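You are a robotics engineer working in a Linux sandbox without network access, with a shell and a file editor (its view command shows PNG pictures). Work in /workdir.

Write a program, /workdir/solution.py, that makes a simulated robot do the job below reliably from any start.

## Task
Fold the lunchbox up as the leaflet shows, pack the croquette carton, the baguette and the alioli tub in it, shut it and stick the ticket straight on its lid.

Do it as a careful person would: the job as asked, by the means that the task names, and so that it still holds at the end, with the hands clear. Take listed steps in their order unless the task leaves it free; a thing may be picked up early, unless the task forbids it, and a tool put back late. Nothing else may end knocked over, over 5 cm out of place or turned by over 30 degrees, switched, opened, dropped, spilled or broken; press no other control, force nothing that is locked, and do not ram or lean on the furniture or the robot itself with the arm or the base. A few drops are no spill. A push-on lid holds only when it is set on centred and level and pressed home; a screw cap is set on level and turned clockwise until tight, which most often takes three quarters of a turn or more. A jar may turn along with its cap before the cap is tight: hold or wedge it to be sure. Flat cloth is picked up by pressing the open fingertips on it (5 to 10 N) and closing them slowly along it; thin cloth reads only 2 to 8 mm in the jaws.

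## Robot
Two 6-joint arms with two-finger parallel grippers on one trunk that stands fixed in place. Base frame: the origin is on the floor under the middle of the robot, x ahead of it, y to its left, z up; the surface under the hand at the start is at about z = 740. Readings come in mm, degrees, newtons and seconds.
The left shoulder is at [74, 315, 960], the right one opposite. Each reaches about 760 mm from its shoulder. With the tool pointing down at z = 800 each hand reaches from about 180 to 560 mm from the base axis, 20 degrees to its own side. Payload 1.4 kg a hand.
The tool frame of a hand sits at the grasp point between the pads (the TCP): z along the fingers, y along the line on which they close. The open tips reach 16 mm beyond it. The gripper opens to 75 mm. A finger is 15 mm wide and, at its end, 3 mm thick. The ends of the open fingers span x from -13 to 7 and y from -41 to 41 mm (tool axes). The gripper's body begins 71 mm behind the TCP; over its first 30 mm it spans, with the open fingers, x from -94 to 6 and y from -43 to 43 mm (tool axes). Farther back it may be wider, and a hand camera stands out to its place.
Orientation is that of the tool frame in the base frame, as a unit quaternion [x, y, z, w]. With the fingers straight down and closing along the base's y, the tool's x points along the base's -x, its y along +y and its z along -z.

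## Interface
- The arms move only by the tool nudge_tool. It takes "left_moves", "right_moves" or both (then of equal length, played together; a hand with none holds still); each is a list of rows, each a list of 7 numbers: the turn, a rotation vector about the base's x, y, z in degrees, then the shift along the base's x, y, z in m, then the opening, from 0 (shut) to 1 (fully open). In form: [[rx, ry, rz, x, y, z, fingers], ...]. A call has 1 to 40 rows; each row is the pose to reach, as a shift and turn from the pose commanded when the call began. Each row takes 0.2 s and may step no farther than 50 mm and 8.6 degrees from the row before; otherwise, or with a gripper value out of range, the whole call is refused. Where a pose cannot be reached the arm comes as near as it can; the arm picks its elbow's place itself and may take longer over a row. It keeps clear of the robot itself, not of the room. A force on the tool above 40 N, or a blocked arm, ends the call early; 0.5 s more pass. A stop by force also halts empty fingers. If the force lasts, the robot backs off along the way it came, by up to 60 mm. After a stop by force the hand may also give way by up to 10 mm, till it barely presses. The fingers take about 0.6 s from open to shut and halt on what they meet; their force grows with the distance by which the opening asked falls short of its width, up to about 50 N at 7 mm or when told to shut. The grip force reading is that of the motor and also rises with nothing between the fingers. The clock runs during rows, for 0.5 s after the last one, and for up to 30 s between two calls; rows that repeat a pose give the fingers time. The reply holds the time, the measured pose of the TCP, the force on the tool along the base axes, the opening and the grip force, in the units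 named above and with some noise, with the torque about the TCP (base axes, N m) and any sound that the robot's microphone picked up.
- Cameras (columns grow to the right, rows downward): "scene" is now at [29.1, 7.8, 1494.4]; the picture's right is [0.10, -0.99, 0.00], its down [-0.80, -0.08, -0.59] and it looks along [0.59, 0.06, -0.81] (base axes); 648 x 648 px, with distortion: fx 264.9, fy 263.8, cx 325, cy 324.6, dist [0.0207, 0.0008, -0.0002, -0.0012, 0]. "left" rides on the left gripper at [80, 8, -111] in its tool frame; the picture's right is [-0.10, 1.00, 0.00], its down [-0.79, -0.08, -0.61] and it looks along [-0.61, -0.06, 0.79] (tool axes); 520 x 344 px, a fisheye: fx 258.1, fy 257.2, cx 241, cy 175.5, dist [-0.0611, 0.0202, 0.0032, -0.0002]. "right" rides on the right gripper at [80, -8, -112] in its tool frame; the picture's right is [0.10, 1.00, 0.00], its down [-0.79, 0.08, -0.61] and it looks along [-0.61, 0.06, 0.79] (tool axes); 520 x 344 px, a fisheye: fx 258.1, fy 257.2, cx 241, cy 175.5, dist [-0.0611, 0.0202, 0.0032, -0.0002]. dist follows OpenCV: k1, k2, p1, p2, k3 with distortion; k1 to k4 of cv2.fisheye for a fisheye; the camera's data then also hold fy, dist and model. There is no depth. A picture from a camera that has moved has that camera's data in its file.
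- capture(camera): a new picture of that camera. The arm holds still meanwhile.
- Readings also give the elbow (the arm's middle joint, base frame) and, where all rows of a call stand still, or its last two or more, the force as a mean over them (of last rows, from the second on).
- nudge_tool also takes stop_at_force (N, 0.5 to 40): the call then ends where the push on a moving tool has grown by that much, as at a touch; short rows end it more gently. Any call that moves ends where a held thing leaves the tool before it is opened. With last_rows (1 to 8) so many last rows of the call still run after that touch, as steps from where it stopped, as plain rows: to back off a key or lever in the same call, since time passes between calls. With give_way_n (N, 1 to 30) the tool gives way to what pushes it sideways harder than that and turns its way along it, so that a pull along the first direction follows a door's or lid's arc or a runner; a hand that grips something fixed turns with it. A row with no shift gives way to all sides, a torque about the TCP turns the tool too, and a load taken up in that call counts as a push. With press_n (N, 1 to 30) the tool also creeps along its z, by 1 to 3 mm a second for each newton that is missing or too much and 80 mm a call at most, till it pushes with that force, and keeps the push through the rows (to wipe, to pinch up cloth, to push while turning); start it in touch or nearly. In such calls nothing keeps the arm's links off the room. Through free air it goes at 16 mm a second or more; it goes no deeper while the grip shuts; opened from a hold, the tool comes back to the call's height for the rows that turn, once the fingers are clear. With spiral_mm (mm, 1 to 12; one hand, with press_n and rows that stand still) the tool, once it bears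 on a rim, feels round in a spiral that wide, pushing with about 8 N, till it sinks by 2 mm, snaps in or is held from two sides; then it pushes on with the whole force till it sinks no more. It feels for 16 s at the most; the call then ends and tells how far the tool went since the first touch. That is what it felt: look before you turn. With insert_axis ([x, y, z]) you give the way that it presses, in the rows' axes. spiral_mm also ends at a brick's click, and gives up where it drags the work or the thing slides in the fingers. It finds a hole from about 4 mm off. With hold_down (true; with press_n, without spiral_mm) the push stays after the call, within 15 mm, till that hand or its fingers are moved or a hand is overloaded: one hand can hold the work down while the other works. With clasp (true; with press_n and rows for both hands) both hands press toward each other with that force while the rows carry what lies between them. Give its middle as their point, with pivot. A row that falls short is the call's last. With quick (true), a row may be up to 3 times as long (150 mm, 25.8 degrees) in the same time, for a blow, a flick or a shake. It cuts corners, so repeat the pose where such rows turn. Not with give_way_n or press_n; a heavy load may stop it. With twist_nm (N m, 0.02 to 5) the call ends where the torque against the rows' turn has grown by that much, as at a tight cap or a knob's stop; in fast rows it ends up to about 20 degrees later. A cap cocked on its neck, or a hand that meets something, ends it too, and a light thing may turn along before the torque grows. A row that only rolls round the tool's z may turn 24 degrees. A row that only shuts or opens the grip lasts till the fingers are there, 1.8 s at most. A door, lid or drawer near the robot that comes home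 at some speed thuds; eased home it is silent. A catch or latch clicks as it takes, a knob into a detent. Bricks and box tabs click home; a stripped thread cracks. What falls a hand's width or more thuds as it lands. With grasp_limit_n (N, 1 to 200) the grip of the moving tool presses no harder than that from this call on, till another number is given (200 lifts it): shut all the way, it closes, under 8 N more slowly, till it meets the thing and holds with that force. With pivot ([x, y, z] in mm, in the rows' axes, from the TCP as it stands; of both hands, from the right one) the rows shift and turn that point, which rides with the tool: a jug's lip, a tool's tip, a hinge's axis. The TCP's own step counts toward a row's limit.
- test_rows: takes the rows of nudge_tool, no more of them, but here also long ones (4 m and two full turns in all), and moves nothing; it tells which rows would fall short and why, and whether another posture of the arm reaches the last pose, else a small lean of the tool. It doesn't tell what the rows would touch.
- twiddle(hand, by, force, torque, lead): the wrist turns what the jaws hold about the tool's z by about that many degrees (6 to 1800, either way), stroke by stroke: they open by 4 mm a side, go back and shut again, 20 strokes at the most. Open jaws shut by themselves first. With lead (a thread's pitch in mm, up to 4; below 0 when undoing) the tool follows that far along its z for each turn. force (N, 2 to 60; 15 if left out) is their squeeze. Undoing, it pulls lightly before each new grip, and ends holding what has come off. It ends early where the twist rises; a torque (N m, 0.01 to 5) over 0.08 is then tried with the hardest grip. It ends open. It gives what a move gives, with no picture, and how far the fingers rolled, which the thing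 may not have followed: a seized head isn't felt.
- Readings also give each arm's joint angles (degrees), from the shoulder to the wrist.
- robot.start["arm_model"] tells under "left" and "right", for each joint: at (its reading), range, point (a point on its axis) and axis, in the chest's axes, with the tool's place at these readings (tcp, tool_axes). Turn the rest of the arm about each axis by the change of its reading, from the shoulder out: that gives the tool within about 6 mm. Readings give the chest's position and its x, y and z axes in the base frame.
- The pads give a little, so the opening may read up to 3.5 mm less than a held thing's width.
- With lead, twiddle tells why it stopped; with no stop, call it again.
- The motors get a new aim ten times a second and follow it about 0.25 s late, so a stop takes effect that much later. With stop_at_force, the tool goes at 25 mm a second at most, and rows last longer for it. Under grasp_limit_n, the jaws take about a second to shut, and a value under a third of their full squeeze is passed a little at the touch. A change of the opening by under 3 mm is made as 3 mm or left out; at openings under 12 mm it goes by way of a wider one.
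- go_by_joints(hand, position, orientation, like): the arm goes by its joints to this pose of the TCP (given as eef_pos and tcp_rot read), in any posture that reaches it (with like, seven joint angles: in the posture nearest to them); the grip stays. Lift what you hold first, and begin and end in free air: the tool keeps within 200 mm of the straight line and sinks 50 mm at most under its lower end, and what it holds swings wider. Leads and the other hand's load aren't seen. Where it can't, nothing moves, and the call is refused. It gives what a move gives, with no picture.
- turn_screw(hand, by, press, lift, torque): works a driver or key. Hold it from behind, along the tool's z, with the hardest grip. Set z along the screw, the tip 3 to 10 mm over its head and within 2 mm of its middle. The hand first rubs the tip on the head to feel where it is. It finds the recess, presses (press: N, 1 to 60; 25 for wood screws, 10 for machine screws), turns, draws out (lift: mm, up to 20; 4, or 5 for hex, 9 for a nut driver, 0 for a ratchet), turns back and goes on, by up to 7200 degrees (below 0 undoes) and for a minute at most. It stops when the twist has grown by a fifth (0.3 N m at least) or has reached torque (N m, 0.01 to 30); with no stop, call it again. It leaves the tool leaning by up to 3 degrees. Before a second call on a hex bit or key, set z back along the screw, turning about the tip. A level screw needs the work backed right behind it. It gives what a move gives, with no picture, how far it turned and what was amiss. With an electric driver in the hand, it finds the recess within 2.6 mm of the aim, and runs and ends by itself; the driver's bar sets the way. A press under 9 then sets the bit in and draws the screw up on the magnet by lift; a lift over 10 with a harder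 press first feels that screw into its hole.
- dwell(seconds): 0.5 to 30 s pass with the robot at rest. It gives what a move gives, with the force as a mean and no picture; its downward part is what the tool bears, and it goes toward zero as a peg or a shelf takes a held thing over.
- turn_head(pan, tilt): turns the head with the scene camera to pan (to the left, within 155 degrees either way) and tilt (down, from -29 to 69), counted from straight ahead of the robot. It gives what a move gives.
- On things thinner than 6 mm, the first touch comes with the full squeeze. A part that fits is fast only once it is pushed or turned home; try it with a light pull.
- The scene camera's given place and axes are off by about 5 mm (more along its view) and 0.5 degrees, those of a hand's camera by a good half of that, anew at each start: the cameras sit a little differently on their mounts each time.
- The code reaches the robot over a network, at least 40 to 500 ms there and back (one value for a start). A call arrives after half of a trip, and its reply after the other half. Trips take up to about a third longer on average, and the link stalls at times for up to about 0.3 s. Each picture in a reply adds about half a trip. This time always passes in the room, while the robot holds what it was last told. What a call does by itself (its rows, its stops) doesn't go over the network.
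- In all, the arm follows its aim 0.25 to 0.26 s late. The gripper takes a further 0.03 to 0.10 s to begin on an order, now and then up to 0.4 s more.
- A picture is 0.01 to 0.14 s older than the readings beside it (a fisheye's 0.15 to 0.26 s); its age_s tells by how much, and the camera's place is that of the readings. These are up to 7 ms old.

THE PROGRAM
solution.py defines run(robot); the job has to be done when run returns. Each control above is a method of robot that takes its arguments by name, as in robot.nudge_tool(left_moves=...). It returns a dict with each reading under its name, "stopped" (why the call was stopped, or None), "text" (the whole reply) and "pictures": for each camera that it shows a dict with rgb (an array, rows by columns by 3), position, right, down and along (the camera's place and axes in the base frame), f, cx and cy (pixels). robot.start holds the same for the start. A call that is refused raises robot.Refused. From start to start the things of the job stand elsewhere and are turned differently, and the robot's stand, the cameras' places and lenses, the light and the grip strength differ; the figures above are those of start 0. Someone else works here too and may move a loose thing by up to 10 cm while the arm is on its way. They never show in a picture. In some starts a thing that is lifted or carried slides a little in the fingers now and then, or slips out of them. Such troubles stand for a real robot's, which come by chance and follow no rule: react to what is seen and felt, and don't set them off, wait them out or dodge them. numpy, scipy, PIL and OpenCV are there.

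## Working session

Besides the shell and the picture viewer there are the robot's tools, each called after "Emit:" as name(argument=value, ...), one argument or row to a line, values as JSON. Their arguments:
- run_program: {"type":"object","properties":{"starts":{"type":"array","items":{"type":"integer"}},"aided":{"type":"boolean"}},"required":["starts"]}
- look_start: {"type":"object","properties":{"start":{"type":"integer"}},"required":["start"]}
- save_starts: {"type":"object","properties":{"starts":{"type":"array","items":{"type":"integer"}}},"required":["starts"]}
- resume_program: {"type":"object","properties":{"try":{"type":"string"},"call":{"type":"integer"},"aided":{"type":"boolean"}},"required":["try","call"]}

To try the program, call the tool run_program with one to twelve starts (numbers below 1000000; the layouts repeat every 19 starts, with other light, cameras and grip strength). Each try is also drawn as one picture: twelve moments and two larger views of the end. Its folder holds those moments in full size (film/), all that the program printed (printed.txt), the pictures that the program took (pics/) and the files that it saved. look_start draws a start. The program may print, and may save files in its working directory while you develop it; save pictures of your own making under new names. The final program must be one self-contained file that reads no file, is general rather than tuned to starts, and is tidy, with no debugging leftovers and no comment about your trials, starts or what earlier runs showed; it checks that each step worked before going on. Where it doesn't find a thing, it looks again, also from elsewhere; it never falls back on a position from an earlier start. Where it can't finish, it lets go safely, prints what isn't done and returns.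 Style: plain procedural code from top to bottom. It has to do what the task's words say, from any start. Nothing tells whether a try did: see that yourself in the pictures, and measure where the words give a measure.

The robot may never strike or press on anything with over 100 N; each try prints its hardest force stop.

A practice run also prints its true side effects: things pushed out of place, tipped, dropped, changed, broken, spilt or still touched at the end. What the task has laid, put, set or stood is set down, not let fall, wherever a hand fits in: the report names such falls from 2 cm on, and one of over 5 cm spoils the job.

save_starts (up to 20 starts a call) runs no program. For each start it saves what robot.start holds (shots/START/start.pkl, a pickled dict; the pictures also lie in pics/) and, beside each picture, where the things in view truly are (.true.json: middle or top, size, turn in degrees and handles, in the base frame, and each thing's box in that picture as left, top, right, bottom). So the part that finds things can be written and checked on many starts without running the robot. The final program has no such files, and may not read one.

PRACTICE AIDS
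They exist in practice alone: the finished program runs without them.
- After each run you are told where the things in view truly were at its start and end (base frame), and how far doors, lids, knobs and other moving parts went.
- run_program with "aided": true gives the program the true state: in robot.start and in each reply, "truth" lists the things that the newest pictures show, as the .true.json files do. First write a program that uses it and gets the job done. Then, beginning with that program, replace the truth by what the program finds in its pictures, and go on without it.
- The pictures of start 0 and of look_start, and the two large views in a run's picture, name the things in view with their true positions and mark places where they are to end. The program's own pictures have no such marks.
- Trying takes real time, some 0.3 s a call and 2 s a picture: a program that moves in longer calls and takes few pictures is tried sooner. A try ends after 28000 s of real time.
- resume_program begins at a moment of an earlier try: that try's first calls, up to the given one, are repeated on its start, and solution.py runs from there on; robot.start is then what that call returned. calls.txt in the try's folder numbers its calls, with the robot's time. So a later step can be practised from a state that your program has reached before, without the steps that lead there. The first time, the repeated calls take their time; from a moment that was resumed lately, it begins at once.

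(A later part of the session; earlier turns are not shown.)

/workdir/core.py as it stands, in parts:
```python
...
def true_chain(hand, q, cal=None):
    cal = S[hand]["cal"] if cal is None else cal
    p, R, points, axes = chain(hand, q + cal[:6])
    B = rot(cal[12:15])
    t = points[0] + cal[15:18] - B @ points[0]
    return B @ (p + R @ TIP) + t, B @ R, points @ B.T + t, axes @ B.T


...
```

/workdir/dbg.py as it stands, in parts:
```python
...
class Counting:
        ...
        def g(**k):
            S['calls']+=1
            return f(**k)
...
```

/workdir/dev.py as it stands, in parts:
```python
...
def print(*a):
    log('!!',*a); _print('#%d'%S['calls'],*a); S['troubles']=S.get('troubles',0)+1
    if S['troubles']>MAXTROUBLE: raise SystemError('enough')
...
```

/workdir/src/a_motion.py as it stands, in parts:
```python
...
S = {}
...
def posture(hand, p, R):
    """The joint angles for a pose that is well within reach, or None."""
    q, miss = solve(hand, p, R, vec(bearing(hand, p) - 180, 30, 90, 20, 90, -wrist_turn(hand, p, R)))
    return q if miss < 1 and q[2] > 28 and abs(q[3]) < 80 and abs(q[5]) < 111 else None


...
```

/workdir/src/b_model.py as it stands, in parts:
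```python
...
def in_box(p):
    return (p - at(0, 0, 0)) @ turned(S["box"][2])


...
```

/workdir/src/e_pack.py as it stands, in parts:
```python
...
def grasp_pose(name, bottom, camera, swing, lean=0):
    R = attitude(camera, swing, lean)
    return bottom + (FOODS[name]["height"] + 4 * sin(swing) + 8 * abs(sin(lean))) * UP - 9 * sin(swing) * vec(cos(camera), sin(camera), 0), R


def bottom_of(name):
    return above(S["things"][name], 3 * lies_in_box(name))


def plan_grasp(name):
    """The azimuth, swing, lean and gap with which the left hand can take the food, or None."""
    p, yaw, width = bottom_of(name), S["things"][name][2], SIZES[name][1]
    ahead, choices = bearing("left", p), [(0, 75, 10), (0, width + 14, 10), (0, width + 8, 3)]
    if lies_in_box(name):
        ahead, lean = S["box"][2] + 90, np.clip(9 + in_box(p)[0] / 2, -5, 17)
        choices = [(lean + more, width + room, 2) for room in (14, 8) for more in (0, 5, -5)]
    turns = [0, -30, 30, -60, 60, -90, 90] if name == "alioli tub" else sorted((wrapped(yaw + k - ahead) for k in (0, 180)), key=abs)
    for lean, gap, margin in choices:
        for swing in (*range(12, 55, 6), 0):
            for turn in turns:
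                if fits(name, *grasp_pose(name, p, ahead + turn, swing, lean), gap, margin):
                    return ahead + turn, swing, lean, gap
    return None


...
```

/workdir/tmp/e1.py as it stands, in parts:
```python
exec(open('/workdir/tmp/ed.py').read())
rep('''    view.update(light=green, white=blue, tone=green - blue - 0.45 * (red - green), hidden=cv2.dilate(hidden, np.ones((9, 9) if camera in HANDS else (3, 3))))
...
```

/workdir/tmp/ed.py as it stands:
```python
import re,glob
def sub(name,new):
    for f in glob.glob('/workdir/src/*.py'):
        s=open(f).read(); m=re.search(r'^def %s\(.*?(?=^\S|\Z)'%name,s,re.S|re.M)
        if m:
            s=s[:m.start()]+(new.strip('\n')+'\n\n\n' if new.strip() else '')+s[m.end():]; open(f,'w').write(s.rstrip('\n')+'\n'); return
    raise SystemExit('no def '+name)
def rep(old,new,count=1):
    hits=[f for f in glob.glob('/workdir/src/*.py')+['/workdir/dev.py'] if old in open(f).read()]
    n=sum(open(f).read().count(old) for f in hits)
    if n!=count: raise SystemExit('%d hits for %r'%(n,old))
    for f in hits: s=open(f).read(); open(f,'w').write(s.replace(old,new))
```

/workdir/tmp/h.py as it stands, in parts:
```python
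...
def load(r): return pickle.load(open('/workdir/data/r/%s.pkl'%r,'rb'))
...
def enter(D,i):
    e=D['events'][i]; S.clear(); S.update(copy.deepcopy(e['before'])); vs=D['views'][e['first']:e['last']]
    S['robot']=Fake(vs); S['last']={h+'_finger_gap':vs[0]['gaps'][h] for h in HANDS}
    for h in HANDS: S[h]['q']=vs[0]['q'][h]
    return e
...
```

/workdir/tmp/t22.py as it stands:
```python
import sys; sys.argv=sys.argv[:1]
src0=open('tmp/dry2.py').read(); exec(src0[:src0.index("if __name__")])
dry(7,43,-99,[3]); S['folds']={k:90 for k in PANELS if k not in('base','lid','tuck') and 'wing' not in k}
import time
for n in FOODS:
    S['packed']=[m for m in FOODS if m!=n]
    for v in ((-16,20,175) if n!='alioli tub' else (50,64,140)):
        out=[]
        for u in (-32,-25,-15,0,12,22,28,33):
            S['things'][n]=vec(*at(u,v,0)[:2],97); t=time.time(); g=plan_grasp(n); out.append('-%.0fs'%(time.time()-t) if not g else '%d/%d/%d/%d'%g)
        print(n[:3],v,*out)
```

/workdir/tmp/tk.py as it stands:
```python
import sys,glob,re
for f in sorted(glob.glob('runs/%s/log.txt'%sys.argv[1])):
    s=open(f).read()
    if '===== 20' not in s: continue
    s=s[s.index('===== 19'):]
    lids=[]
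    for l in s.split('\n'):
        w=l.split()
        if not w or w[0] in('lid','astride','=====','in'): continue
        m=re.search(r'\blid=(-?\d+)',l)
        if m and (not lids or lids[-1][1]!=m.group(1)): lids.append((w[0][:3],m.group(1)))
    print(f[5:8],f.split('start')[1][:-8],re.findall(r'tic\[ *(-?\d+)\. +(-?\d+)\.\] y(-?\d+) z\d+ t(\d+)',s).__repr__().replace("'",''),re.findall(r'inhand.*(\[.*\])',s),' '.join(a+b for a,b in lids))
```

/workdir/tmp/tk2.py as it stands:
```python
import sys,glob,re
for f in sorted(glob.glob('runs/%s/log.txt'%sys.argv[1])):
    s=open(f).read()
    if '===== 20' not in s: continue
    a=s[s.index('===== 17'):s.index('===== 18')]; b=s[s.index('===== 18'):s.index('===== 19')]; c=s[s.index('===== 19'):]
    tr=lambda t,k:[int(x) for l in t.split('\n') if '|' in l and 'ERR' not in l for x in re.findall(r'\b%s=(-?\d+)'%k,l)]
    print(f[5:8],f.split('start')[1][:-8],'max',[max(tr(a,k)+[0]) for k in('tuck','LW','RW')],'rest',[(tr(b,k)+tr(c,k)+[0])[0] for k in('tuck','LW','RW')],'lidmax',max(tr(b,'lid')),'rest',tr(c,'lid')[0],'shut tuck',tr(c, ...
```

```bash
cd /workdir && cat > tmp/t23.py <<'E'
exec(open('tmp/h.py').read())
D=load('093_55'); e=enter(D,19); S.update(copy.deepcopy(e['after']))
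n='croquette carton'; g=plan_grasp(n); print(g,S['box'],S['folds'].get('lid'),S['folds'].get('tuck'))
for lean in (g[2],2,5,8):
  for back in (35,0):
    p,R=grasp_pose(n,bottom_of(n),g[0],g[1],lean); q=posture('left',p-back*R[:,2],R); P=true_chain('left',q)[2]
    print(lean,back,[in_box(x).round() for x in P[2:]])
print(S['left']['calibration'])
E
OMP_NUM_THREADS=1 python3 tmp/t23.py; ls runs/093_start55/film; python3 tmp/lg.py '089*' 15 30 'above|down|left '
```

```text
(np.float64(92.99999999999999), 12, np.float64(-3.636584844826695), np.float64(66.0)) [402.2  -1.1   2.3] None None
-3.636584844826695 35 [array([-178.,  167.,  403.]), array([ -8.,   2., 319.]), array([ 27., -31., 250.]), array([ -3., -10., 211.])]
-3.636584844826695 0 [array([-172.,  156.,  390.]), array([-10.,  -6., 285.]), array([ 24., -38., 216.]), array([ -5., -18., 177.])]
2 35 [array([-194.,  173.,  417.]), array([-33.,   5., 318.]), array([  4., -32., 252.]), array([-22., -11., 211.])]
2 0 [array([-185.,  160.,  403.]), array([-32.,  -2., 284.]), array([  5., -39., 218.]), array([-20., -18., 177.])]
5 35 [array([-202.,  175.,  423.]), array([-46.,   7., 317.]), array([ -9., -32., 254.]), array([-31., -11., 211.])]
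5 0 [array([-191.,  162.,  408.]), array([-43.,   0., 283.]), array([ -6., -40., 219.]), array([-28., -18., 177.])]
8 35 [array([-209.,  178.,  429.]), array([-59.,   9., 316.]), array([-21., -33., 254.]), array([-41., -11., 210.])]
8 0 [array([-197.,  164.,  413.]), array([-54.,   2., 282.]), array([-16., -40., 220.]), array([-36., -18., 176.])]
[-0.3  0.7  0.2  1.4 -2.8  1.9 -0.   0.2 -0.  -1.3  0.1 -1.9  0.4 -0.9  0.9  6.5  1.2 -2.4]
00_0s.png
01_82s.png
02_143s.png
03_284s.png
04_556s.png
05_853s.png
06_962s.png
07_1054s.png
08_1123s.png
09_1171s.png
10_1192s.png
11_1216s.png
## 089_start38
above #679 l [-16,-32,91]e[-2,-1,-2] r0F[2,-3,0] g 51.5 | [-1,0,0]
down #683 l [-15,-31,25]e[0,0,-1] r0F[-3,1,-2] g 51.5 | [-1,0,0]
left #685 l [-15,-20,133]e[3,-4,3] r1F[0,0,-1] g 57.5 | [-1,0,0]
## 089_start39
above #679 l [-16,-33,93]e[-1,-1,0] r0F[-4,3,-2] g 51.2 | [-1,0,0]
down #683 l [-15,-32,30]e[0,0,4] r0F[0,-1,0] g 51.2 | [-1,0,0]
left #685 l [-14,-21,133]e[3,-4,3] r1F[0,0,-2] g 57.2 | [-1,0,0]
## 089_start43
!! pack the croquette carton: the croquette carton has moved
above #682 l [-15,-32,92]e[0,0,-1] r0F[2,-2,-2] g 51.3 | [0,1,0] LT94 RI86 RT93
down #686 l [-16,-31,26]e[-1,0,0] r0F[-3,2,-1] g 51.3 | [0,1,0] LI85
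left #688 l [-14,-20,134]e[3,-4,4] r1F[0,0,-1] g 57.5 | [0,1,0] LI.
## 089_start44
above #917 l [99,441,84]e[-1,-1,-2] r0F[-2,-1,-2] g 53.3 | LI86 LT94 RI86 RT93
down #920 l [100,443,32]e[-1,0,0] r0F[0,0,0] g 53.3 |
left #922 l [91,444,132]e[6,1,2] r2F[0,0,-1] g 59.0 |
above #971 l [-16,-31,92]e[-1,1,-1] r0F[0,-2,-2] g 51.5 |
down #975 l [-16,-31,25]e[-1,1,0] r0F[-3,3,-1] g 51.5 |
left #977 l [-15,-19,131]e[3,-3,1] r1F[0,0,-1] g 57.6 | LI.
## 089_start53
above #758 l [-14,-30,91]e[1,2,-2] r0F[3,-4,0] g 51.4 | LI86 LT95 RI86 RT93
down #762 l [-15,-32,28]e[0,0,2] r0F[-1,1,-1] g 51.4 |
left #764 l [-13,-20,132]e[5,-3,2] r1F[0,0,-1] g 57.3 | [-1,0,0] LI.
## 089_start55
above #730 l [-14,-32,92]e[1,0,0] r0F[3,-4,-1] g 51.3 | [-1,0,0] RI86 RT93
down #734 l [-15,-32,25]e[0,0,0] r0F[1,-1,-1] g 51.3 | [-1,0,0]
left #736 l [-15,-20,132]e[2,-4,2] r1F[-1,0,-1] g 57.1 | [-1,0,0]
## 089_start58
above #711 l [-16,-32,91]e[-1,0,-1] r0F[-3,2,-1] g 51.5 | LT94 RI86 RT94
down #715 l [-18,-29,27]e[-3,3,1] r1F[0,2,-1] g 51.5 | LI85
left #717 l [-12,-19,133]e[5,-3,3] r1F[0,0,-2] g 57.3 | [-2,0,0] LI.
## 089_start62
!! pack the croquette carton: the croquette carton has moved
above #687 l [-17,-31,92]e[-2,0,-1] r0F[3,-3,-2] g 51.5 | LI86 LT94 RI86 RT93
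down #691 l [-15,-33,31]e[0,-1,5] r0F[-2,1,0] g 51.5 | [1,0,0]
left #693 l [-16,-18,133]e[2,-2,3] r1F[-1,0,-2] g 57.4 | [1,0,0] LI.
```

```bash
cd /workdir && cat > tmp/e.py <<'E'
exec(open('tmp/ed.py').read())
rep("choices = [(lean + more, width + room, 2) for room in (14, 8) for more in (0, 5, -5)]","choices = [(lean + more, width + room, 0) for room in (14, 10, 6) for more in (0, 5, -2)]")
E
python3 tmp/e.py; OMP_NUM_THREADS=1 python3 tmp/t22.py; python3 mk.py
```

```text
bag -16 -0s -0s 97/18/1/55 97/12/9/55 97/12/15/55 97/12/15/55 97/18/15/55 97/18/17/51
bag 20 -0s -0s 97/0/0/55 97/12/9/55 97/12/15/55 97/12/15/55 97/18/15/55 97/18/17/51
bag 175 97/12/0/75 97/12/0/75 97/18/0/75 97/42/0/75 97/42/0/75 97/42/0/75 97/36/0/75 97/42/0/75
cro -16 -0s -0s 97/18/0/66 97/12/9/66 97/12/15/66 97/12/17/66 97/18/17/62 -0s
cro 20 -0s -0s 97/12/0/62 97/12/9/66 97/12/15/66 97/12/17/66 97/18/17/62 -0s
cro 175 97/12/0/75 97/12/0/75 97/12/0/75 97/42/0/75 97/36/0/75 97/42/0/75 97/36/0/75 97/42/0/75
ali 50 180/12/0/66 180/12/1/66 180/18/6/70 90/12/9/70 90/12/15/70 90/12/17/70 150/42/17/70 150/42/17/70
ali 64 -1s -1s 90/12/1/66 90/12/9/70 90/12/15/70 90/12/17/70 120/30/22/66 -1s
ali 140 92/18/0/75 92/24/0/75 93/24/0/75 94/12/0/64 125/36/0/64 126/42/0/64 126/48/0/64 126/42/0/64
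```

```bash
cd /workdir && sed -i 's/for more in (0, 5, -2)\]/for more in (0, 5)]/' src/e_pack.py && OMP_NUM_THREADS=1 python3 tmp/t22.py | grep -v " 1[47][05] " ; python3 mk.py
```

```text
bag -16 -0s -0s 97/18/1/55 97/12/9/55 97/12/15/55 97/12/17/51 97/12/17/51 97/18/17/51
bag 20 -0s -0s 97/12/1/47 97/12/9/55 97/12/15/55 97/12/17/51 97/12/17/51 97/18/17/51
cro -16 -0s -0s 97/18/1/62 97/12/9/66 97/12/15/66 97/12/17/66 97/18/17/62 -0s
cro 20 -0s -0s 97/12/1/58 97/12/9/66 97/12/15/66 97/12/17/66 97/18/17/62 -0s
ali 50 180/12/0/66 180/12/1/66 180/18/6/70 90/12/9/70 90/12/15/70 90/12/17/70 150/42/17/70 150/42/17/70
ali 64 -0s -0s 90/12/1/66 90/12/9/70 90/12/15/70 90/12/17/70 120/30/22/66 -1s
```

Emit:
run_program(
  starts=[20,21,22,23,24,25,26,27],
  aided=true,
)

```text
start 20: the program ran to its end; ended at 1497 s after 958 calls; force stops 0; side effects: none; picture: runs/094_start20/film.png
truly, at the start (base frame, mm): lunchbox middle [303.0, 21.0, 741.0], turned -99.0 degrees; croquette carton middle [638.0, 239.0, 756.0], turned -94.0 degrees; lunchbox inside top [307.0, 20.0, 743.0], turned -99.0 degrees; baguette middle [487.0, 229.0, 755.0], turned -50.0 degrees; alioli tub middle [265.0, 286.0, 762.0], turned 88.0 degrees; ticket middle [372.0, -409.0, 815.0], turned -100.0 degrees; lunchbox left inner wall middle [334.0, 222.0, 741.0], turned to 0.0 degrees (shut 90.0, open 0.0); lunchbox left wall top middle [329.0, 188.0, 741.0], turned to 0.0 degrees (shut 90.0, open 0.0); lunchbox right outer wall middle [282.0, -113.0, 741.0], turned to 0.0 degrees (shut 90.0, open 0.0); lunchbox right back ear middle [374.0, -119.0, 741.0], turned to 0.0 degrees (shut 90.0, open 0.0); lunchbox left outer wall middle [323.0, 154.0, 741.0], turned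 to 0.0 degrees (shut 90.0, open 0.0); lunchbox right wall top middle [277.0, -147.0, 741.0], turned to 0.0 degrees (shut 90.0, open 0.0); lunchbox back wall middle [395.0, 6.0, 741.0], turned to -0.0 degrees (shut 90.0, open 0.0); lunchbox left front ear middle [232.0, 160.0, 741.0], turned to -0.0 degrees (shut 90.0, open 0.0); lunchbox right inner wall middle [272.0, -181.0, 741.0], turned to 0.0 degrees (shut 90.0, open 0.0); lunchbox right front ear middle [193.0, -91.0, 741.0], turned to -0.0 degrees (shut 90.0, open 0.0)
truly, at the end (base frame, mm): ticket middle [407.0, -12.0, 804.0], turned -86.0 degrees; label feeder middle [414.0, -417.0, 777.0], turned -100.0 degrees; lunchbox left wall top middle [400.0, 109.0, 804.0], turned to 91.0 degrees (shut 90.0, open 0.0); lunchbox right wall top middle [412.0, -92.0, 804.0], turned to 93.2 degrees (shut 90.0, open 0.0); lunchbox left outer wall middle [400.0, 112.0, 773.0], turned to 89.6 degrees (shut 90.0, open 0.0); lunchbox left inner wall middle [400.0, 105.0, 773.0], turned to 88.3 degrees (shut 90.0, open 0.0); lunchbox right outer wall middle [412.0, -95.0, 773.0], turned to 89.6 degrees (shut 90.0, open 0.0); lunchbox left lid wing middle [401.0, 101.0, 779.0], turned to 89.0 degrees (shut 90.0, open 0.0); lunchbox right inner wall middle [412.0, -88.0, 773.0], turned to 86.1 degrees (shut 90.0, open 0.0); lunchbox right lid wing middle [412.0, -84.0, 779.0], turned to 89.0 degrees (shut 90.0, open 0.0)
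truly, parts that move: lunchbox left inner wall turns from 90 (shut) to 0 (open) degrees: 0 at the start, 0 to 108 on the way, 88.3 at the end; lunchbox left wall top turns from 90 (shut) to 0 (open) degrees: 0 at the start, 0 to 98.7 on the way, 91 at the end; lunchbox right outer wall turns from 90 (shut) to 0 (open) degrees: 0 at the start, 0 to 90.4 on the way, 89.6 at the end; lunchbox right back ear turns from 90 (shut) to 0 (open) degrees: 0 at the start, 0 to 172 on the way, 89.6 at the end; lunchbox left outer wall turns from 90 (shut) to 0 (open) degrees: 0 at the start, 0 to 90.4 on the way, 89.6 at the end; lunchbox right wall top turns from 90 (shut) to 0 (open) degrees: 0 at the start, 0 to 98.7 on the way, 93.2 at the end; lunchbox back wall turns from 90 (shut) to 0 (open) degrees: -0 at the start, -0 to 91.2 on the way, 91.2 at the end; lunchbox left front ear turns from 90 (shut) to 0 (open) degrees: -0 at the start, -0 to 172 on the way, 89.5 at the end

start 21: the program ran to its end; ended at 1655 s after 1011 calls; force stops 1, the hardest at 40 N; side effects: none; picture: runs/094_start21/film.png
truly, at the start (base frame, mm): lunchbox middle [408.0, 12.0, 741.0], turned -111.0 degrees; croquette carton middle [725.0, 191.0, 756.0], turned 180.0 degrees; lunchbox inside top [412.0, 11.0, 743.0], turned -111.0 degrees; baguette middle [525.0, 316.0, 755.0], turned -71.0 degrees; alioli tub middle [739.0, 339.0, 762.0], turned -168.0 degrees; ticket middle [731.0, -395.0, 815.0], turned -125.0 degrees; lunchbox right front ear middle [277.0, -74.0, 741.0], turned to -0.0 degrees (shut 90.0, open 0.0); lunchbox right outer wall middle [360.0, -114.0, 741.0], turned to 0.0 degrees (shut 90.0, open 0.0); lunchbox right wall top middle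 [348.0, -146.0, 741.0], turned to 0.0 degrees (shut 90.0, open 0.0); lunchbox right inner wall middle [336.0, -179.0, 741.0], turned to 0.0 degrees (shut 90.0, open 0.0); lunchbox left front ear middle [368.0, 164.0, 741.0], turned to -0.0 degrees (shut 90.0, open 0.0); lunchbox left inner wall middle [481.0, 203.0, 741.0], turned to 0.0 degrees (shut 90.0, open 0.0); lunchbox left wall top middle [469.0, 171.0, 741.0], turned to 0.0 degrees (shut 90.0, open 0.0); lunchbox front wall middle [322.0, 45.0, 741.0], turned to 0.0 degrees (shut 90.0, open 0.0); lunchbox right back ear middle [449.0, -139.0, 741.0], turned to 0.0 degrees (shut 90.0, open 0.0); lunchbox left outer wall middle [456.0, 139.0, 741.0], turned to 0.0 degrees (shut 90.0, open 0.0)
truly, at the end (base frame, mm): ticket middle [411.0, -23.0, 804.0], turned -93.0 degrees; lunchbox right wall top middle [404.0, -99.0, 804.0], turned to 92.5 degrees (shut 90.0, open 0.0); lunchbox left wall top middle [408.0, 101.0, 804.0], turned to 93.0 degrees (shut 90.0, open 0.0); lunchbox right outer wall middle [404.0, -103.0, 773.0], turned to 89.6 degrees (shut 90.0, open 0.0); lunchbox left outer wall middle [408.0, 104.0, 773.0], turned to 89.6 degrees (shut 90.0, open 0.0); lunchbox right inner wall middle [405.0, -95.0, 773.0], turned to 86.9 degrees (shut 90.0, open 0.0); lunchbox left inner wall middle [407.0, 97.0, 773.0], turned to 86.3 degrees (shut 90.0, open 0.0); lunchbox left lid wing middle [408.0, 93.0, 779.0], turned to 89.0 degrees (shut 90.0, open 0.0)
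truly, parts that move: lunchbox right front ear turns from 90 (shut) to 0 (open) degrees: -0 at the start, -0 to 172 on the way, 89.5 at the end; lunchbox right outer wall turns from 90 (shut) to 0 (open) degrees: 0 at the start, 0 to 90.4 on the way, 89.6 at the end; lunchbox right wall top turns from 90 (shut) to 0 (open) degrees: 0 at the start, 0 to 98.8 on the way, 92.5 at the end; lunchbox right inner wall turns from 90 (shut) to 0 (open) degrees: 0 at the start, 0 to 110.1 on the way, 86.9 at the end; lunchbox left front ear turns from 90 (shut) to 0 (open) degrees: -0 at the start, -0.4 to 172 on the way, 89.5 at the end; lunchbox left inner wall turns from 90 (shut) to 0 (open) degrees: 0 at the start, 0 to 110.7 on the way, 86.3 at the end; lunchbox left wall top turns from 90 (shut) to 0 (open) degrees: 0 at the start, 0 to 98.7 on the way, 93 at the end; lunchbox front wall turns from 90 (shut) to 0 (open) degrees: 0 at the start, 0 to 126.3 on the way, 89.3 at the end
#294 fold the left front ear: the lunchbox is not where and as it should be
#703 pack the alioli tub: the alioli tub has moved

start 22: the program ran to its end; ended at 1127 s after 861 calls; force stops 0; side effects: none; picture: runs/094_start22/film.png
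truly, at the start (base frame, mm): lunchbox middle [347.0, 22.0, 741.0], turned -98.0 degrees; croquette carton middle [558.0, 348.0, 756.0], turned -30.0 degrees; lunchbox inside top [351.0, 22.0, 743.0], turned -98.0 degrees; baguette middle [303.0, 404.0, 755.0], turned -124.0 degrees; alioli tub middle [431.0, 369.0, 762.0], turned 38.0 degrees; ticket middle [405.0, -327.0, 815.0], turned -75.0 degrees; label feeder middle [446.0, -316.0, 777.0], turned -75.0 degrees; lunchbox left inner wall middle [375.0, 225.0, 741.0], turned to 0.0 degrees (shut 90.0, open 0.0); lunchbox left wall top middle [370.0, 191.0, 741.0], turned to 0.0 degrees (shut 90.0, open 0.0); lunchbox left front ear middle [273.0, 161.0, 741.0], turned to -0.0 degrees (shut 90.0, open 0.0); lunchbox left outer wall middle [365.0, 156.0, 741.0], turned to 0.0 degrees (shut 90.0, open 0.0); lunchbox right inner wall middle [319.0, -180.0, 741.0], turned to 0.0 degrees (shut 90.0, open 0.0); lunchbox left back ear middle [455.0, 136.0, 741.0], turned to 0.0 degrees (shut 90.0, open 0.0); lunchbox right wall top middle [323.0, -146.0, 741.0], turned to 0.0 degrees (shut 90.0, open 0.0); lunchbox right outer wall middle [328.0, -111.0, 741.0], turned to 0.0 degrees (shut 90.0, open 0.0); lunchbox front wall middle [255.0, 35.0, 741.0], turned to 0.0 degrees (shut 90.0, open 0.0)
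truly, at the end (base frame, mm): ticket middle [405.0, -18.0, 804.0], turned -89.0 degrees; label feeder middle [446.0, -316.0, 777.0], turned -75.0 degrees; lunchbox left wall top middle [393.0, 106.0, 804.0], turned to 93.9 degrees (shut 90.0, open 0.0); lunchbox right wall top middle [404.0, -95.0, 804.0], turned to 93.2 degrees (shut 90.0, open 0.0); lunchbox left outer wall middle [393.0, 109.0, 773.0], turned to 89.6 degrees (shut 90.0, open 0.0); lunchbox left inner wall middle [393.0, 102.0, 773.0], turned to 85.4 degrees (shut 90.0, open 0.0); lunchbox left lid wing middle [394.0, 98.0, 779.0], turned to 89.0 degrees (shut 90.0, open 0.0); lunchbox right outer wall middle [404.0, -98.0, 773.0], turned to 89.6 degrees (shut 90.0, open 0.0); lunchbox right inner wall middle [404.0, -91.0, 773.0], turned to 86.2 degrees (shut 90.0, open 0.0); lunchbox right lid wing middle [404.0, -87.0, 779.0], turned to 89.0 degrees (shut 90.0, open 0.0)
truly, parts that move: lunchbox left inner wall turns from 90 (shut) to 0 (open) degrees: 0 at the start, 0 to 98.1 on the way, 85.4 at the end; lunchbox left wall top turns from 90 (shut) to 0 (open) degrees: 0 at the start, 0 to 98.6 on the way, 93.9 at the end; lunchbox left front ear turns from 90 (shut) to 0 (open) degrees: -0 at the start, -0 to 172 on the way, 89.5 at the end; lunchbox left outer wall turns from 90 (shut) to 0 (open) degrees: 0 at the start, 0 to 90.4 on the way, 89.6 at the end; lunchbox right inner wall turns from 90 (shut) to 0 (open) degrees: 0 at the start, 0 to 109 on the way, 86.2 at the end; lunchbox left back ear turns from 90 (shut) to 0 (open) degrees: 0 at the start, 0 to 172 on the way, 89.5 at the end; lunchbox right wall top turns from 90 (shut) to 0 (open) degrees: 0 at the start, 0 to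 98.9 on the way, 93.2 at the end; lunchbox right outer wall turns from 90 (shut) to 0 (open) degrees: 0 at the start, 0 to 90.4 on the way, 89.6 at the end

start 23: the program ran to its end; ended at 970 s after 777 calls; force stops 2, the hardest at 40 N; side effects: none; picture: runs/094_start23/film.png
truly, at the start (base frame, mm): lunchbox middle [444.0, -32.0, 741.0], turned -69.0 degrees; croquette carton middle [621.0, 348.0, 756.0], turned -4.0 degrees; lunchbox inside top [447.0, -30.0, 743.0], turned -69.0 degrees; baguette middle [476.0, 380.0, 755.0], turned -166.0 degrees; alioli tub middle [664.0, 527.0, 762.0], turned -119.0 degrees; ticket middle [428.0, -394.0, 815.0], turned -93.0 degrees; lunchbox front wall middle [357.0, -65.0, 741.0], turned to 0.0 degrees (shut 90.0, open 0.0); lunchbox right front ear middle [403.0, -183.0, 741.0], turned to -0.0 degrees (shut 90.0, open 0.0); lunchbox left front ear middle [313.0, 55.0, 741.0], turned to -0.0 degrees (shut 90.0, open 0.0); lunchbox right outer wall middle [492.0, -158.0, 741.0], turned to 0.0 degrees (shut 90.0, open 0.0); lunchbox left outer wall middle [396.0, 94.0, 741.0], turned to 0.0 degrees (shut 90.0, open 0.0); lunchbox right wall top middle [504.0, -191.0, 741.0], turned to 0.0 degrees (shut 90.0, open 0.0); lunchbox left wall top middle [383.0, 127.0, 741.0], turned to 0.0 degrees (shut 90.0, open 0.0); lunchbox back wall middle [531.0, 1.0, 741.0], turned to -0.0 degrees (shut 90.0, open 0.0); lunchbox right inner wall middle [516.0, -223.0, 741.0], turned to 0.0 degrees (shut 90.0, open 0.0); lunchbox left inner wall middle [371.0, 159.0, 741.0], turned to 0.0 degrees (shut 90.0, open 0.0)
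truly, at the end (base frame, mm): lunchbox middle [400.0, -4.0, 741.0], turned -89.0 degrees; croquette carton middle [384.0, -35.0, 759.0], turned -89.0 degrees; lunchbox inside top [404.0, -4.0, 743.0], turned -89.0 degrees; baguette middle [433.0, -23.0, 758.0], turned 92.0 degrees; ticket middle [428.0, -394.0, 815.0], turned -93.0 degrees; label feeder middle [471.0, -396.0, 777.0], turned -93.0 degrees; lunchbox right lid wing middle [464.0, -119.0, 865.0], turned to 0.0 degrees (shut 90.0, open 0.0); lunchbox left lid wing middle [461.0, 112.0, 865.0], turned to 0.0 degrees (shut 90.0, open 0.0); lunchbox right wall top middle [401.0, -104.0, 804.0], turned to 92.5 degrees (shut 90.0, open 0.0); lunchbox left wall top middle [398.0, 96.0, 804.0], turned to 93.7 degrees (shut 90.0, open 0.0); lunchbox right outer wall middle [401.0, -108.0, 773.0], turned to 89.6 degrees (shut 90.0, open 0.0); lunchbox left outer wall middle [398.0, 100.0, 773.0], turned to 89.6 degrees (shut 90.0, open 0.0); lunchbox right inner wall middle [401.0, -100.0, 773.0], turned to 86.8 degrees (shut 90.0, open 0.0); lunchbox left inner wall middle [398.0, 92.0, 773.0], turned to 85.7 degrees (shut 90.0, open 0.0)
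truly, parts that move: lunchbox front wall turns from 90 (shut) to 0 (open) degrees: 0 at the start, 0 to 123.7 on the way, 89.8 at the end; lunchbox right front ear turns from 90 (shut) to 0 (open) degrees: -0 at the start, -0 to 170.3 on the way, 89.5 at the end; lunchbox left front ear turns from 90 (shut) to 0 (open) degrees: -0 at the start, -0 to 172 on the way, 89.5 at the end; lunchbox right outer wall turns from 90 (shut) to 0 (open) degrees: 0 at the start, 0 to 90.4 on the way, 89.6 at the end; lunchbox left outer wall turns from 90 (shut) to 0 (open) degrees: 0 at the start, 0 to 90.4 on the way, 89.6 at the end; lunchbox right wall top turns from 90 (shut) to 0 (open) degrees: 0 at the start, 0 to 98.9 on the way, 92.5 at the end; lunchbox left wall top turns from 90 (shut) to 0 (open) degrees: 0 at the start, 0 to 99.5 on the way, 93.7 at the end; lunchbox back wall turns from 90 (shut) to 0 (open) degrees: -0 at the start, -0 to 89.5 on the way, 89.4 at the end
#676 pack the alioli tub: something slipped out of the fingers
#710 pack the alioli tub: the alioli tub was not found
#740 pack the alioli tub: the alioli tub was not found
#770 pack the alioli tub: the alioli tub was not found
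#770 Not done: pack the alioli tub, fold the lid's flaps, crease the lid, shut the lid, stick the ticket on, press the lid home

start 24: the program ran to its end; ended at 1227 s after 972 calls; force stops 0; side effects: none; picture: runs/094_start24/film.png
truly, at the start (base frame, mm): lunchbox middle [352.0, 15.0, 741.0], turned -94.0 degrees; croquette carton middle [649.0, 224.0, 756.0], turned -86.0 degrees; lunchbox inside top [356.0, 14.0, 743.0], turned -94.0 degrees; baguette middle [661.0, 353.0, 755.0], turned 151.0 degrees; alioli tub middle [465.0, 390.0, 762.0], turned 42.0 degrees; ticket middle [598.0, -298.0, 815.0], turned -98.0 degrees; lunchbox left inner wall middle [365.0, 218.0, 741.0], turned to 0.0 degrees (shut 90.0, open 0.0); lunchbox left wall top middle [363.0, 184.0, 741.0], turned to 0.0 degrees (shut 90.0, open 0.0); lunchbox front wall middle [260.0, 21.0, 741.0], turned to 0.0 degrees (shut 90.0, open 0.0); lunchbox right front ear middle [252.0, -107.0, 741.0], turned to -0.0 degrees (shut 90.0, open 0.0); lunchbox left outer wall middle [361.0, 149.0, 741.0], turned to 0.0 degrees (shut 90.0, open 0.0); lunchbox right outer wall middle [343.0, -120.0, 741.0], turned to 0.0 degrees (shut 90.0, open 0.0); lunchbox left back ear middle [452.0, 136.0, 741.0], turned to 0.0 degrees (shut 90.0, open 0.0); lunchbox right wall top middle [341.0, -155.0, 741.0], turned to 0.0 degrees (shut 90.0, open 0.0); lunchbox left front ear middle [269.0, 148.0, 741.0], turned to -0.0 degrees (shut 90.0, open 0.0); lunchbox right inner wall middle [339.0, -189.0, 741.0], turned to 0.0 degrees (shut 90.0, open 0.0)
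truly, at the end (base frame, mm): ticket middle [413.0, -22.0, 804.0], turned -91.0 degrees; lunchbox right wall top middle [407.0, -100.0, 804.0], turned to 93.3 degrees (shut 90.0, open 0.0); lunchbox left wall top middle [405.0, 101.0, 804.0], turned to 92.8 degrees (shut 90.0, open 0.0); lunchbox right outer wall middle [407.0, -103.0, 773.0], turned to 89.6 degrees (shut 90.0, open 0.0); lunchbox left outer wall middle [405.0, 104.0, 773.0], turned to 89.6 degrees (shut 90.0, open 0.0); lunchbox right inner wall middle [407.0, -96.0, 773.0], turned to 86.1 degrees (shut 90.0, open 0.0); lunchbox right lid wing middle [407.0, -92.0, 779.0], turned to 89.0 degrees (shut 90.0, open 0.0); lunchbox left inner wall middle [406.0, 97.0, 773.0], turned to 86.5 degrees (shut 90.0, open 0.0); lunchbox left lid wing middle [406.0, 93.0, 779.0], turned to 89.0 degrees (shut 90.0, open 0.0)
truly, parts that move: lunchbox left inner wall turns from 90 (shut) to 0 (open) degrees: 0 at the start, -0.2 to 111.6 on the way, 86.5 at the end; lunchbox left wall top turns from 90 (shut) to 0 (open) degrees: 0 at the start, 0 to 99 on the way, 92.8 at the end; lunchbox front wall turns from 90 (shut) to 0 (open) degrees: 0 at the start, 0 to 128.3 on the way, 89.2 at the end; lunchbox right front ear turns from 90 (shut) to 0 (open) degrees: -0 at the start, -0 to 172 on the way, 89.5 at the end; lunchbox left outer wall turns from 90 (shut) to 0 (open) degrees: 0 at the start, 0 to 90.4 on the way, 89.6 at the end; lunchbox right outer wall turns from 90 (shut) to 0 (open) degrees: 0 at the start, 0 to 90.4 on the way, 89.6 at the end; lunchbox left back ear turns from 90 (shut) to 0 (open) degrees: 0 at the start, 0 to 172 on the way, 89.7 at the end; lunchbox right wall top turns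 from 90 (shut) to 0 (open) degrees: 0 at the start, 0 to 99.4 on the way, 93.3 at the end
#264 fold the left front ear: the lunchbox has moved
#331 crease the right side: the lunchbox has moved
#644 pack the croquette carton: the croquette carton has moved

start 25: the program ran to its end; ended at 1514 s after 943 calls; force stops 0; side effects: none; picture: runs/094_start25/film.png
truly, at the start (base frame, mm): lunchbox middle [313.0, -139.0, 741.0], turned -78.0 degrees; croquette carton middle [693.0, 183.0, 756.0], turned -104.0 degrees; lunchbox inside top [317.0, -138.0, 743.0], turned -78.0 degrees; baguette middle [461.0, 197.0, 755.0], turned -85.0 degrees; alioli tub middle [425.0, 331.0, 762.0], turned 35.0 degrees; ticket middle [395.0, -450.0, 815.0], turned -113.0 degrees; lunchbox front wall middle [222.0, -158.0, 741.0], turned to 0.0 degrees (shut 90.0, open 0.0); lunchbox back wall middle [404.0, -120.0, 741.0], turned to -0.0 degrees (shut 90.0, open 0.0); lunchbox left outer wall middle [286.0, -7.0, 741.0], turned to 0.0 degrees (shut 90.0, open 0.0); lunchbox left front ear middle [198.0, -33.0, 741.0], turned to -0.0 degrees (shut 90.0, open 0.0); lunchbox left back ear middle [377.0, 4.0, 741.0], turned to 0.0 degrees (shut 90.0, open 0.0); lunchbox right outer wall middle [341.0, -271.0, 741.0], turned to 0.0 degrees (shut 90.0, open 0.0); lunchbox left wall top middle [279.0, 27.0, 741.0], turned to 0.0 degrees (shut 90.0, open 0.0); lunchbox right front ear middle [249.0, -282.0, 741.0], turned to -0.0 degrees (shut 90.0, open 0.0); lunchbox right back ear middle [429.0, -245.0, 741.0], turned to 0.0 degrees (shut 90.0, open 0.0); lunchbox lid middle [494.0, -102.0, 741.0], turned to -0.0 degrees (shut 90.0, open 0.0)
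truly, at the end (base frame, mm): ticket middle [404.0, -18.0, 804.0], turned -91.0 degrees; label feeder middle [434.0, -467.0, 777.0], turned -113.0 degrees; lunchbox left wall top middle [402.0, 105.0, 804.0], turned to 93.5 degrees (shut 90.0, open 0.0); lunchbox right wall top middle [401.0, -95.0, 804.0], turned to 93.1 degrees (shut 90.0, open 0.0); lunchbox left outer wall middle [402.0, 108.0, 773.0], turned to 89.6 degrees (shut 90.0, open 0.0); lunchbox right outer wall middle [401.0, -99.0, 773.0], turned to 89.6 degrees (shut 90.0, open 0.0); lunchbox left inner wall middle [402.0, 101.0, 773.0], turned to 85.8 degrees (shut 90.0, open 0.0); lunchbox left lid wing middle [402.0, 97.0, 779.0], turned to 89.0 degrees (shut 90.0, open 0.0); lunchbox right inner wall middle [401.0, -92.0, 773.0], turned to 86.2 degrees (shut 90.0, open 0.0); lunchbox right lid wing middle [401.0, -88.0, 779.0], turned to 89.0 degrees (shut 90.0, open 0.0)
truly, parts that move: lunchbox front wall turns from 90 (shut) to 0 (open) degrees: 0 at the start, 0 to 124.2 on the way, 89.2 at the end; lunchbox back wall turns from 90 (shut) to 0 (open) degrees: -0 at the start, -0 to 91.2 on the way, 91.2 at the end; lunchbox left outer wall turns from 90 (shut) to 0 (open) degrees: 0 at the start, 0 to 90.4 on the way, 89.6 at the end; lunchbox left front ear turns from 90 (shut) to 0 (open) degrees: -0 at the start, -0 to 172 on the way, 89.5 at the end; lunchbox left back ear turns from 90 (shut) to 0 (open) degrees: 0 at the start, 0 to 172 on the way, 89.5 at the end; lunchbox right outer wall turns from 90 (shut) to 0 (open) degrees: 0 at the start, 0 to 90.4 on the way, 89.6 at the end; lunchbox left wall top turns from 90 (shut) to 0 (open) degrees: 0 at the start, 0 to 98.7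 on the way, 93.5 at the end; lunchbox right front ear turns from 90 (shut) to 0 (open) degrees: -0 at the start, -0 to 172 on the way, 89.5 at the end

start 26: the program ran to its end; ended at 1274 s after 891 calls; force stops 0; side effects: none; picture: runs/094_start26/film.png
truly, at the start (base frame, mm): lunchbox middle [400.0, -27.0, 741.0], turned -106.0 degrees; croquette carton middle [625.0, 211.0, 756.0], turned 168.0 degrees; lunchbox inside top [404.0, -28.0, 743.0], turned -106.0 degrees; baguette middle [545.0, 323.0, 755.0], turned 168.0 degrees; alioli tub middle [486.0, 490.0, 762.0], turned -43.0 degrees; ticket middle [486.0, -320.0, 815.0], turned -81.0 degrees; lunchbox left front ear middle [347.0, 121.0, 741.0], turned to -0.0 degrees (shut 90.0, open 0.0); lunchbox left inner wall middle [456.0, 170.0, 741.0], turned to 0.0 degrees (shut 90.0, open 0.0); lunchbox left wall top middle [447.0, 137.0, 741.0], turned to 0.0 degrees (shut 90.0, open 0.0); label feeder middle [528.0, -314.0, 777.0], turned -81.0 degrees; lunchbox left outer wall middle [437.0, 103.0, 741.0], turned to 0.0 degrees (shut 90.0, open 0.0); lunchbox right inner wall middle [344.0, -223.0, 741.0], turned to 0.0 degrees (shut 90.0, open 0.0); lunchbox front wall middle [311.0, -1.0, 741.0], turned to 0.0 degrees (shut 90.0, open 0.0); lunchbox right wall top middle [354.0, -190.0, 741.0], turned to 0.0 degrees (shut 90.0, open 0.0); lunchbox left back ear middle [523.0, 71.0, 741.0], turned to 0.0 degrees (shut 90.0, open 0.0); lunchbox right back ear middle [453.0, -174.0, 741.0], turned to 0.0 degrees (shut 90.0, open 0.0)
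truly, at the end (base frame, mm): ticket middle [400.0, -19.0, 804.0], turned -92.0 degrees; label feeder middle [528.0, -314.0, 777.0], turned -81.0 degrees; lunchbox left wall top middle [406.0, 103.0, 804.0], turned to 92.9 degrees (shut 90.0, open 0.0); lunchbox right wall top middle [397.0, -97.0, 804.0], turned to 92.8 degrees (shut 90.0, open 0.0); lunchbox left outer wall middle [407.0, 107.0, 773.0], turned to 89.6 degrees (shut 90.0, open 0.0); lunchbox left inner wall middle [406.0, 100.0, 773.0], turned to 86.4 degrees (shut 90.0, open 0.0); lunchbox left lid wing middle [406.0, 96.0, 779.0], turned to 89.0 degrees (shut 90.0, open 0.0); lunchbox right outer wall middle [397.0, -100.0, 773.0], turned to 89.6 degrees (shut 90.0, open 0.0); lunchbox right inner wall middle [398.0, -93.0, 773.0], turned to 86.6 degrees (shut 90.0, open 0.0); lunchbox right lid wing middle [398.0, -89.0, 779.0], turned to 89.0 degrees (shut 90.0, open 0.0)
truly, parts that move: lunchbox left front ear turns from 90 (shut) to 0 (open) degrees: -0 at the start, -0 to 171.1 on the way, 89.5 at the end; lunchbox left inner wall turns from 90 (shut) to 0 (open) degrees: 0 at the start, -0.6 to 99.1 on the way, 86.4 at the end; lunchbox left wall top turns from 90 (shut) to 0 (open) degrees: 0 at the start, 0 to 99.6 on the way, 92.9 at the end; lunchbox left outer wall turns from 90 (shut) to 0 (open) degrees: 0 at the start, 0 to 90.4 on the way, 89.6 at the end; lunchbox right inner wall turns from 90 (shut) to 0 (open) degrees: 0 at the start, 0 to 109.7 on the way, 86.6 at the end; lunchbox front wall turns from 90 (shut) to 0 (open) degrees: 0 at the start, 0 to 124.5 on the way, 89.2 at the end; lunchbox right wall top turns from 90 (shut) to 0 (open) degrees: 0 at the start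, 0 to 99.7 on the way, 92.8 at the end; lunchbox left back ear turns from 90 (shut) to 0 (open) degrees: 0 at the start, 0 to 172 on the way, 89.7 at the end
#275 fold the left front ear: the lunchbox is not where and as it should be

start 27: the program ran to its end; ended at 1219 s after 932 calls; force stops 0; side effects: none; picture: runs/094_start27/film.png
truly, at the start (base frame, mm): lunchbox middle [432.0, -19.0, 741.0], turned -64.0 degrees; croquette carton middle [712.0, 230.0, 756.0], turned -166.0 degrees; lunchbox inside top [435.0, -17.0, 743.0], turned -64.0 degrees; baguette middle [501.0, 314.0, 755.0], turned -2.0 degrees; alioli tub middle [672.0, 366.0, 762.0], turned -1.0 degrees; ticket middle [652.0, -394.0, 815.0], turned -103.0 degrees; lunchbox front wall middle [348.0, -59.0, 741.0], turned to 0.0 degrees (shut 90.0, open 0.0); lunchbox right front ear middle [404.0, -173.0, 741.0], turned to -0.0 degrees (shut 90.0, open 0.0); lunchbox left front ear middle [294.0, 57.0, 741.0], turned to -0.0 degrees (shut 90.0, open 0.0); lunchbox right outer wall middle [490.0, -140.0, 741.0], turned to 0.0 degrees (shut 90.0, open 0.0); lunchbox right wall top middle [505.0, -172.0, 741.0], turned to 0.0 degrees (shut 90.0, open 0.0); lunchbox left outer wall middle [373.0, 103.0, 741.0], turned to 0.0 degrees (shut 90.0, open 0.0); lunchbox right inner wall middle [520.0, -203.0, 741.0], turned to 0.0 degrees (shut 90.0, open 0.0); lunchbox back wall middle [516.0, 22.0, 741.0], turned to -0.0 degrees (shut 90.0, open 0.0); lunchbox left wall top middle [358.0, 134.0, 741.0], turned to 0.0 degrees (shut 90.0, open 0.0); lunchbox right back ear middle [569.0, -94.0, 741.0], turned to 0.0 degrees (shut 90.0, open 0.0)
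truly, at the end (base frame, mm): ticket middle [419.0, -25.0, 804.0], turned -89.0 degrees; lunchbox right wall top middle [417.0, -102.0, 804.0], turned to 92.7 degrees (shut 90.0, open 0.0); lunchbox left wall top middle [407.0, 98.0, 804.0], turned to 93.6 degrees (shut 90.0, open 0.0); lunchbox right outer wall middle [417.0, -106.0, 773.0], turned to 89.6 degrees (shut 90.0, open 0.0); lunchbox left outer wall middle [407.0, 101.0, 773.0], turned to 89.6 degrees (shut 90.0, open 0.0); lunchbox right inner wall middle [416.0, -99.0, 773.0], turned to 86.7 degrees (shut 90.0, open 0.0); lunchbox right lid wing middle [416.0, -95.0, 779.0], turned to 89.0 degrees (shut 90.0, open 0.0); lunchbox left inner wall middle [407.0, 94.0, 773.0], turned to 85.7 degrees (shut 90.0, open 0.0); lunchbox left lid wing middle [407.0, 90.0, 779.0], turned to 89.0 degrees (shut 90.0, open 0.0)
truly, parts that move: lunchbox front wall turns from 90 (shut) to 0 (open) degrees: 0 at the start, 0 to 125.7 on the way, 89.2 at the end; lunchbox right front ear turns from 90 (shut) to 0 (open) degrees: -0 at the start, -0 to 172 on the way, 89.5 at the end; lunchbox left front ear turns from 90 (shut) to 0 (open) degrees: -0 at the start, -0.2 to 172 on the way, 89.5 at the end; lunchbox right outer wall turns from 90 (shut) to 0 (open) degrees: 0 at the start, 0 to 90.4 on the way, 89.6 at the end; lunchbox right wall top turns from 90 (shut) to 0 (open) degrees: 0 at the start, 0 to 98.6 on the way, 92.7 at the end; lunchbox left outer wall turns from 90 (shut) to 0 (open) degrees: 0 at the start, 0 to 90.4 on the way, 89.6 at the end; lunchbox right inner wall turns from 90 (shut) to 0 (open) degrees: 0 at the start, 0 to 107.3 on the way, 86.7 at the end; lunchbox back wall turns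 from 90 (shut) to 0 (open) degrees: -0 at the start, -0 to 91.2 on the way, 91.2 at the end
```

```bash
cd /workdir; python3 tmp/lg.py '094_start23' 16 50; python3 tmp/tk.py '094*'; python3 tmp/tk2.py '094*'; ls runs/094_start23/film; ls -la runs/094*/data.pkl | awk '{print $5,$9}'
```

```text
## 094_start23
===== 16 pack the alioli tub #608
match #609 s ali 0.68 [375,58,91]
things e48 #611 s1.06 ali[665,523,0] err[-2,-3,0] z22 t0
spot e49 #614 l1.08 ali[668,523,0] err[1,-3,0] z22 t0
spot e50 #617 l1.03 ali[669,523,0] err[2,-3,0] z22 t0
nearing #617 l [253,520,56]e[-3,2,-3] r0F[-6,-2,0] g 75.0 | [-2,1,0] RI87 RT92
spot e51 #624 l0.97 ali[669,523,0] err[2,-3,0] z22 t0
nearing #624 l [266,522,45]e[-1,0,-1] r0F[-7,-2,1] g 75.0 | [-2,1,0]
spot e52 #628 l0.91 ali[669,523,0] err[2,-3,0] z22 t0
nearing #628 l [277,527,31]e[-2,1,-2] r0F[-7,-2,1] g 75.0 | [-2,1,0]
gripped #636 l [277,527,31]e[-1,1,-2] r0F[2,0,0] g 53.8 7.2 | [-2,1,0]
lifted #637 l [259,520,82]e[-4,-1,-6] r1F[6,3,-1] g 53.8 | [-2,1,0]
above #639 l [106,262,87]e[0,0,0] r0F[1,0,-2] g 53.8 | [-2,1,0] LI86 LT94 RI.
down #643 l [106,263,34]e[-1,0,0] r0F[-1,0,0] g 53.8 | [-2,1,0] RI87 RT.
left #645 l [64,263,136]e[7,0,6] r2F[0,-1,-2] g 59.8 | [-2,1,0] RT92 RI.
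things e53 #647 s1.07 ali[503,260,0] err[-1,-1,0] z22 t0
spot e54 #650 l1.10 ali[505,260,0] err[1,-1,0] z22 t0
spot e55 #653 l1.07 ali[505,260,0] err[1,-1,0] z22 t0
nearing #653 l [99,264,64]e[-1,0,-1] r0F[1,0,1] g 74.8 | [-2,1,0] RT.
spot e56 #657 l0.99 ali[505,260,0] err[1,-1,0] z22 t0
nearing #657 l [102,264,47]e[-2,1,-1] r0F[-1,0,2] g 74.8 | [-2,1,0]
spot e57 #662 l0.87 ali[505,260,0] err[1,-1,0] z22 t0
nearing #662 l [106,263,30]e[-2,1,0] r0F[-4,1,1] g 74.8 | [-2,1,0]
gripped #667 l [107,263,31]e[0,1,1] r0F[2,0,0] g 54.0 7.3 | [-2,1,0]
lifted #668 l [104,263,85]e[2,0,-1] r0F[-1,0,-2] g 54.0 | [-2,1,0]
look e58 #674 [402,-4,0] q0.86 | ERR [2,-1,0] RI87 RT93
in box bag[32,-19] y1 z18 t0 cro[-18,-31] y0 z19 t0
>> #675 stopped in row 7 (left hand): the held thing left the tool; the commanded pose is now the measured one
!! pack the alioli tub: something slipped out of the fingers
guess #693 0.1143852 0.9314685314685315 | [-2,1,0]
survey e59 #693 [402,-4,0] moved [0,-1,0] q0.93 | ERR [2,-1,0]
things e60 #710 s0.83 s0.83 l0.68 s0.63 l0.49 s0.70 l0.29 s0.82 l0.47 s0.82 l0.77 ali[505,260,0] err[-22,214,0] z24 t76
!! pack the alioli tub: the alioli tub was not found
guess #723 0.11478485 0.9427374301675978 | [-2,1,0]
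survey e61 #723 [402,-4,0] q0.94 | ERR [2,-1,0]
things e62 #740 s0.83 s0.83 l0.67 s0.64 l0.51 s0.74 l0.27 s0.83 l0.42 s0.83 l0.76 ali[505,260,0] err[-22,214,0] z24 t76
!! pack the alioli tub: the alioli tub was not found
guess #753 0.115032814 0.9428172942817294 | [-1,0,0]
survey e63 #753 [402,-4,0] q0.94 | ERR [1,0,0]
things e64 #770 s0.82 s0.83 l0.63 s0.64 l0.52 s0.73 l0.27 s0.83 l0.46 s0.82 l0.74 ali[505,260,0] err[-22,214,0] z24 t76
!! pack the alioli tub: the alioli tub was not found
!! Not done: pack the alioli tub, fold the lid's flaps, crease the lid, shut the lid, stick the ticket on, press the lid home
094 20 [(3, -20, -0, 38), (-1, -21, 1, 2)] ['[0.1 0. ]'] pre91 loo90 gri91 loo88 low91
094 21 [(10, -19, -3, 38), (5, -23, -2, 2)] ['[-0.1  0. ]'] pre91 loo89 loo88 low91 loo89
094 22 [(11, -18, -2, 37), (5, -24, -2, 2)] ['[4.1 0. ]'] pre91 loo89 gri91 loo89 low91 loo89
094 24 [(8, -16, -0, 38), (7, -22, -1, 2)] ['[5.9 0. ]'] pre91 loo90 low91 dab90 bac91 loo89
094 25 [(7, -17, -1, 38), (3, -22, -1, 2)] ['[2.4 0. ]'] pre91 loo89 loo88 low91 loo89
094 26 [(5, -19, -0, 38), (-1, -22, 0, 2)] ['[2. 0.]'] pre91 loo89 gri91 loo89 low91 loo90
094 27 [(9, -20, -2, 38), (5, -23, -2, 2)] ['[2.5 0. ]'] pre91 loo90 gri91 loo88 low91
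094 20 max [154, 152, 149] rest [84, 84, 83] lidmax 78 rest 46 shut tuck [80, 104, 104, 102, 93] [89] creep 91
094 21 max [148, 148, 147] rest [80, 83, 82] lidmax 81 rest 48 shut tuck [77, 101, 104, 101, 92] [88] creep 91
094 22 max [147, 146, 152] rest [79, 82, 83] lidmax 79 rest 46 shut tuck [77, 102, 104, 102, 92] [89] creep 91
094 24 max [154, 147, 148] rest [81, 80, 81] lidmax 78 rest 45 shut tuck [79, 103, 105, 102, 93] [89] creep 91
094 25 max [153, 150, 149] rest [83, 83, 83] lidmax 80 rest 45 shut tuck [80, 108, 111, 102, 92] [89] creep 91
094 26 max [150, 149, 147] rest [82, 81, 81] lidmax 79 rest 46 shut tuck [78, 102, 104, 101, 94] [89] creep 91
094 27 max [152, 153, 146] rest [85, 80, 79] lidmax 80 rest 46 shut tuck [78, 103, 104, 100, 92] [89] creep 91
00_0s.png
01_123s.png
02_377s.png
03_568s.png
04_715s.png
05_781s.png
06_885s.png
07_912s.png
08_924s.png
09_941s.png
10_953s.png
11_970s.png
83060068 runs/094_start20/data.pkl
92953522 runs/094_start21/data.pkl
67811104 runs/094_start22/data.pkl
76792890 runs/094_start23/data.pkl
90569099 runs/094_start24/data.pkl
74233837 runs/094_start25/data.pkl
77599487 runs/094_start26/data.pkl
77506666 runs/094_start27/data.pkl
```

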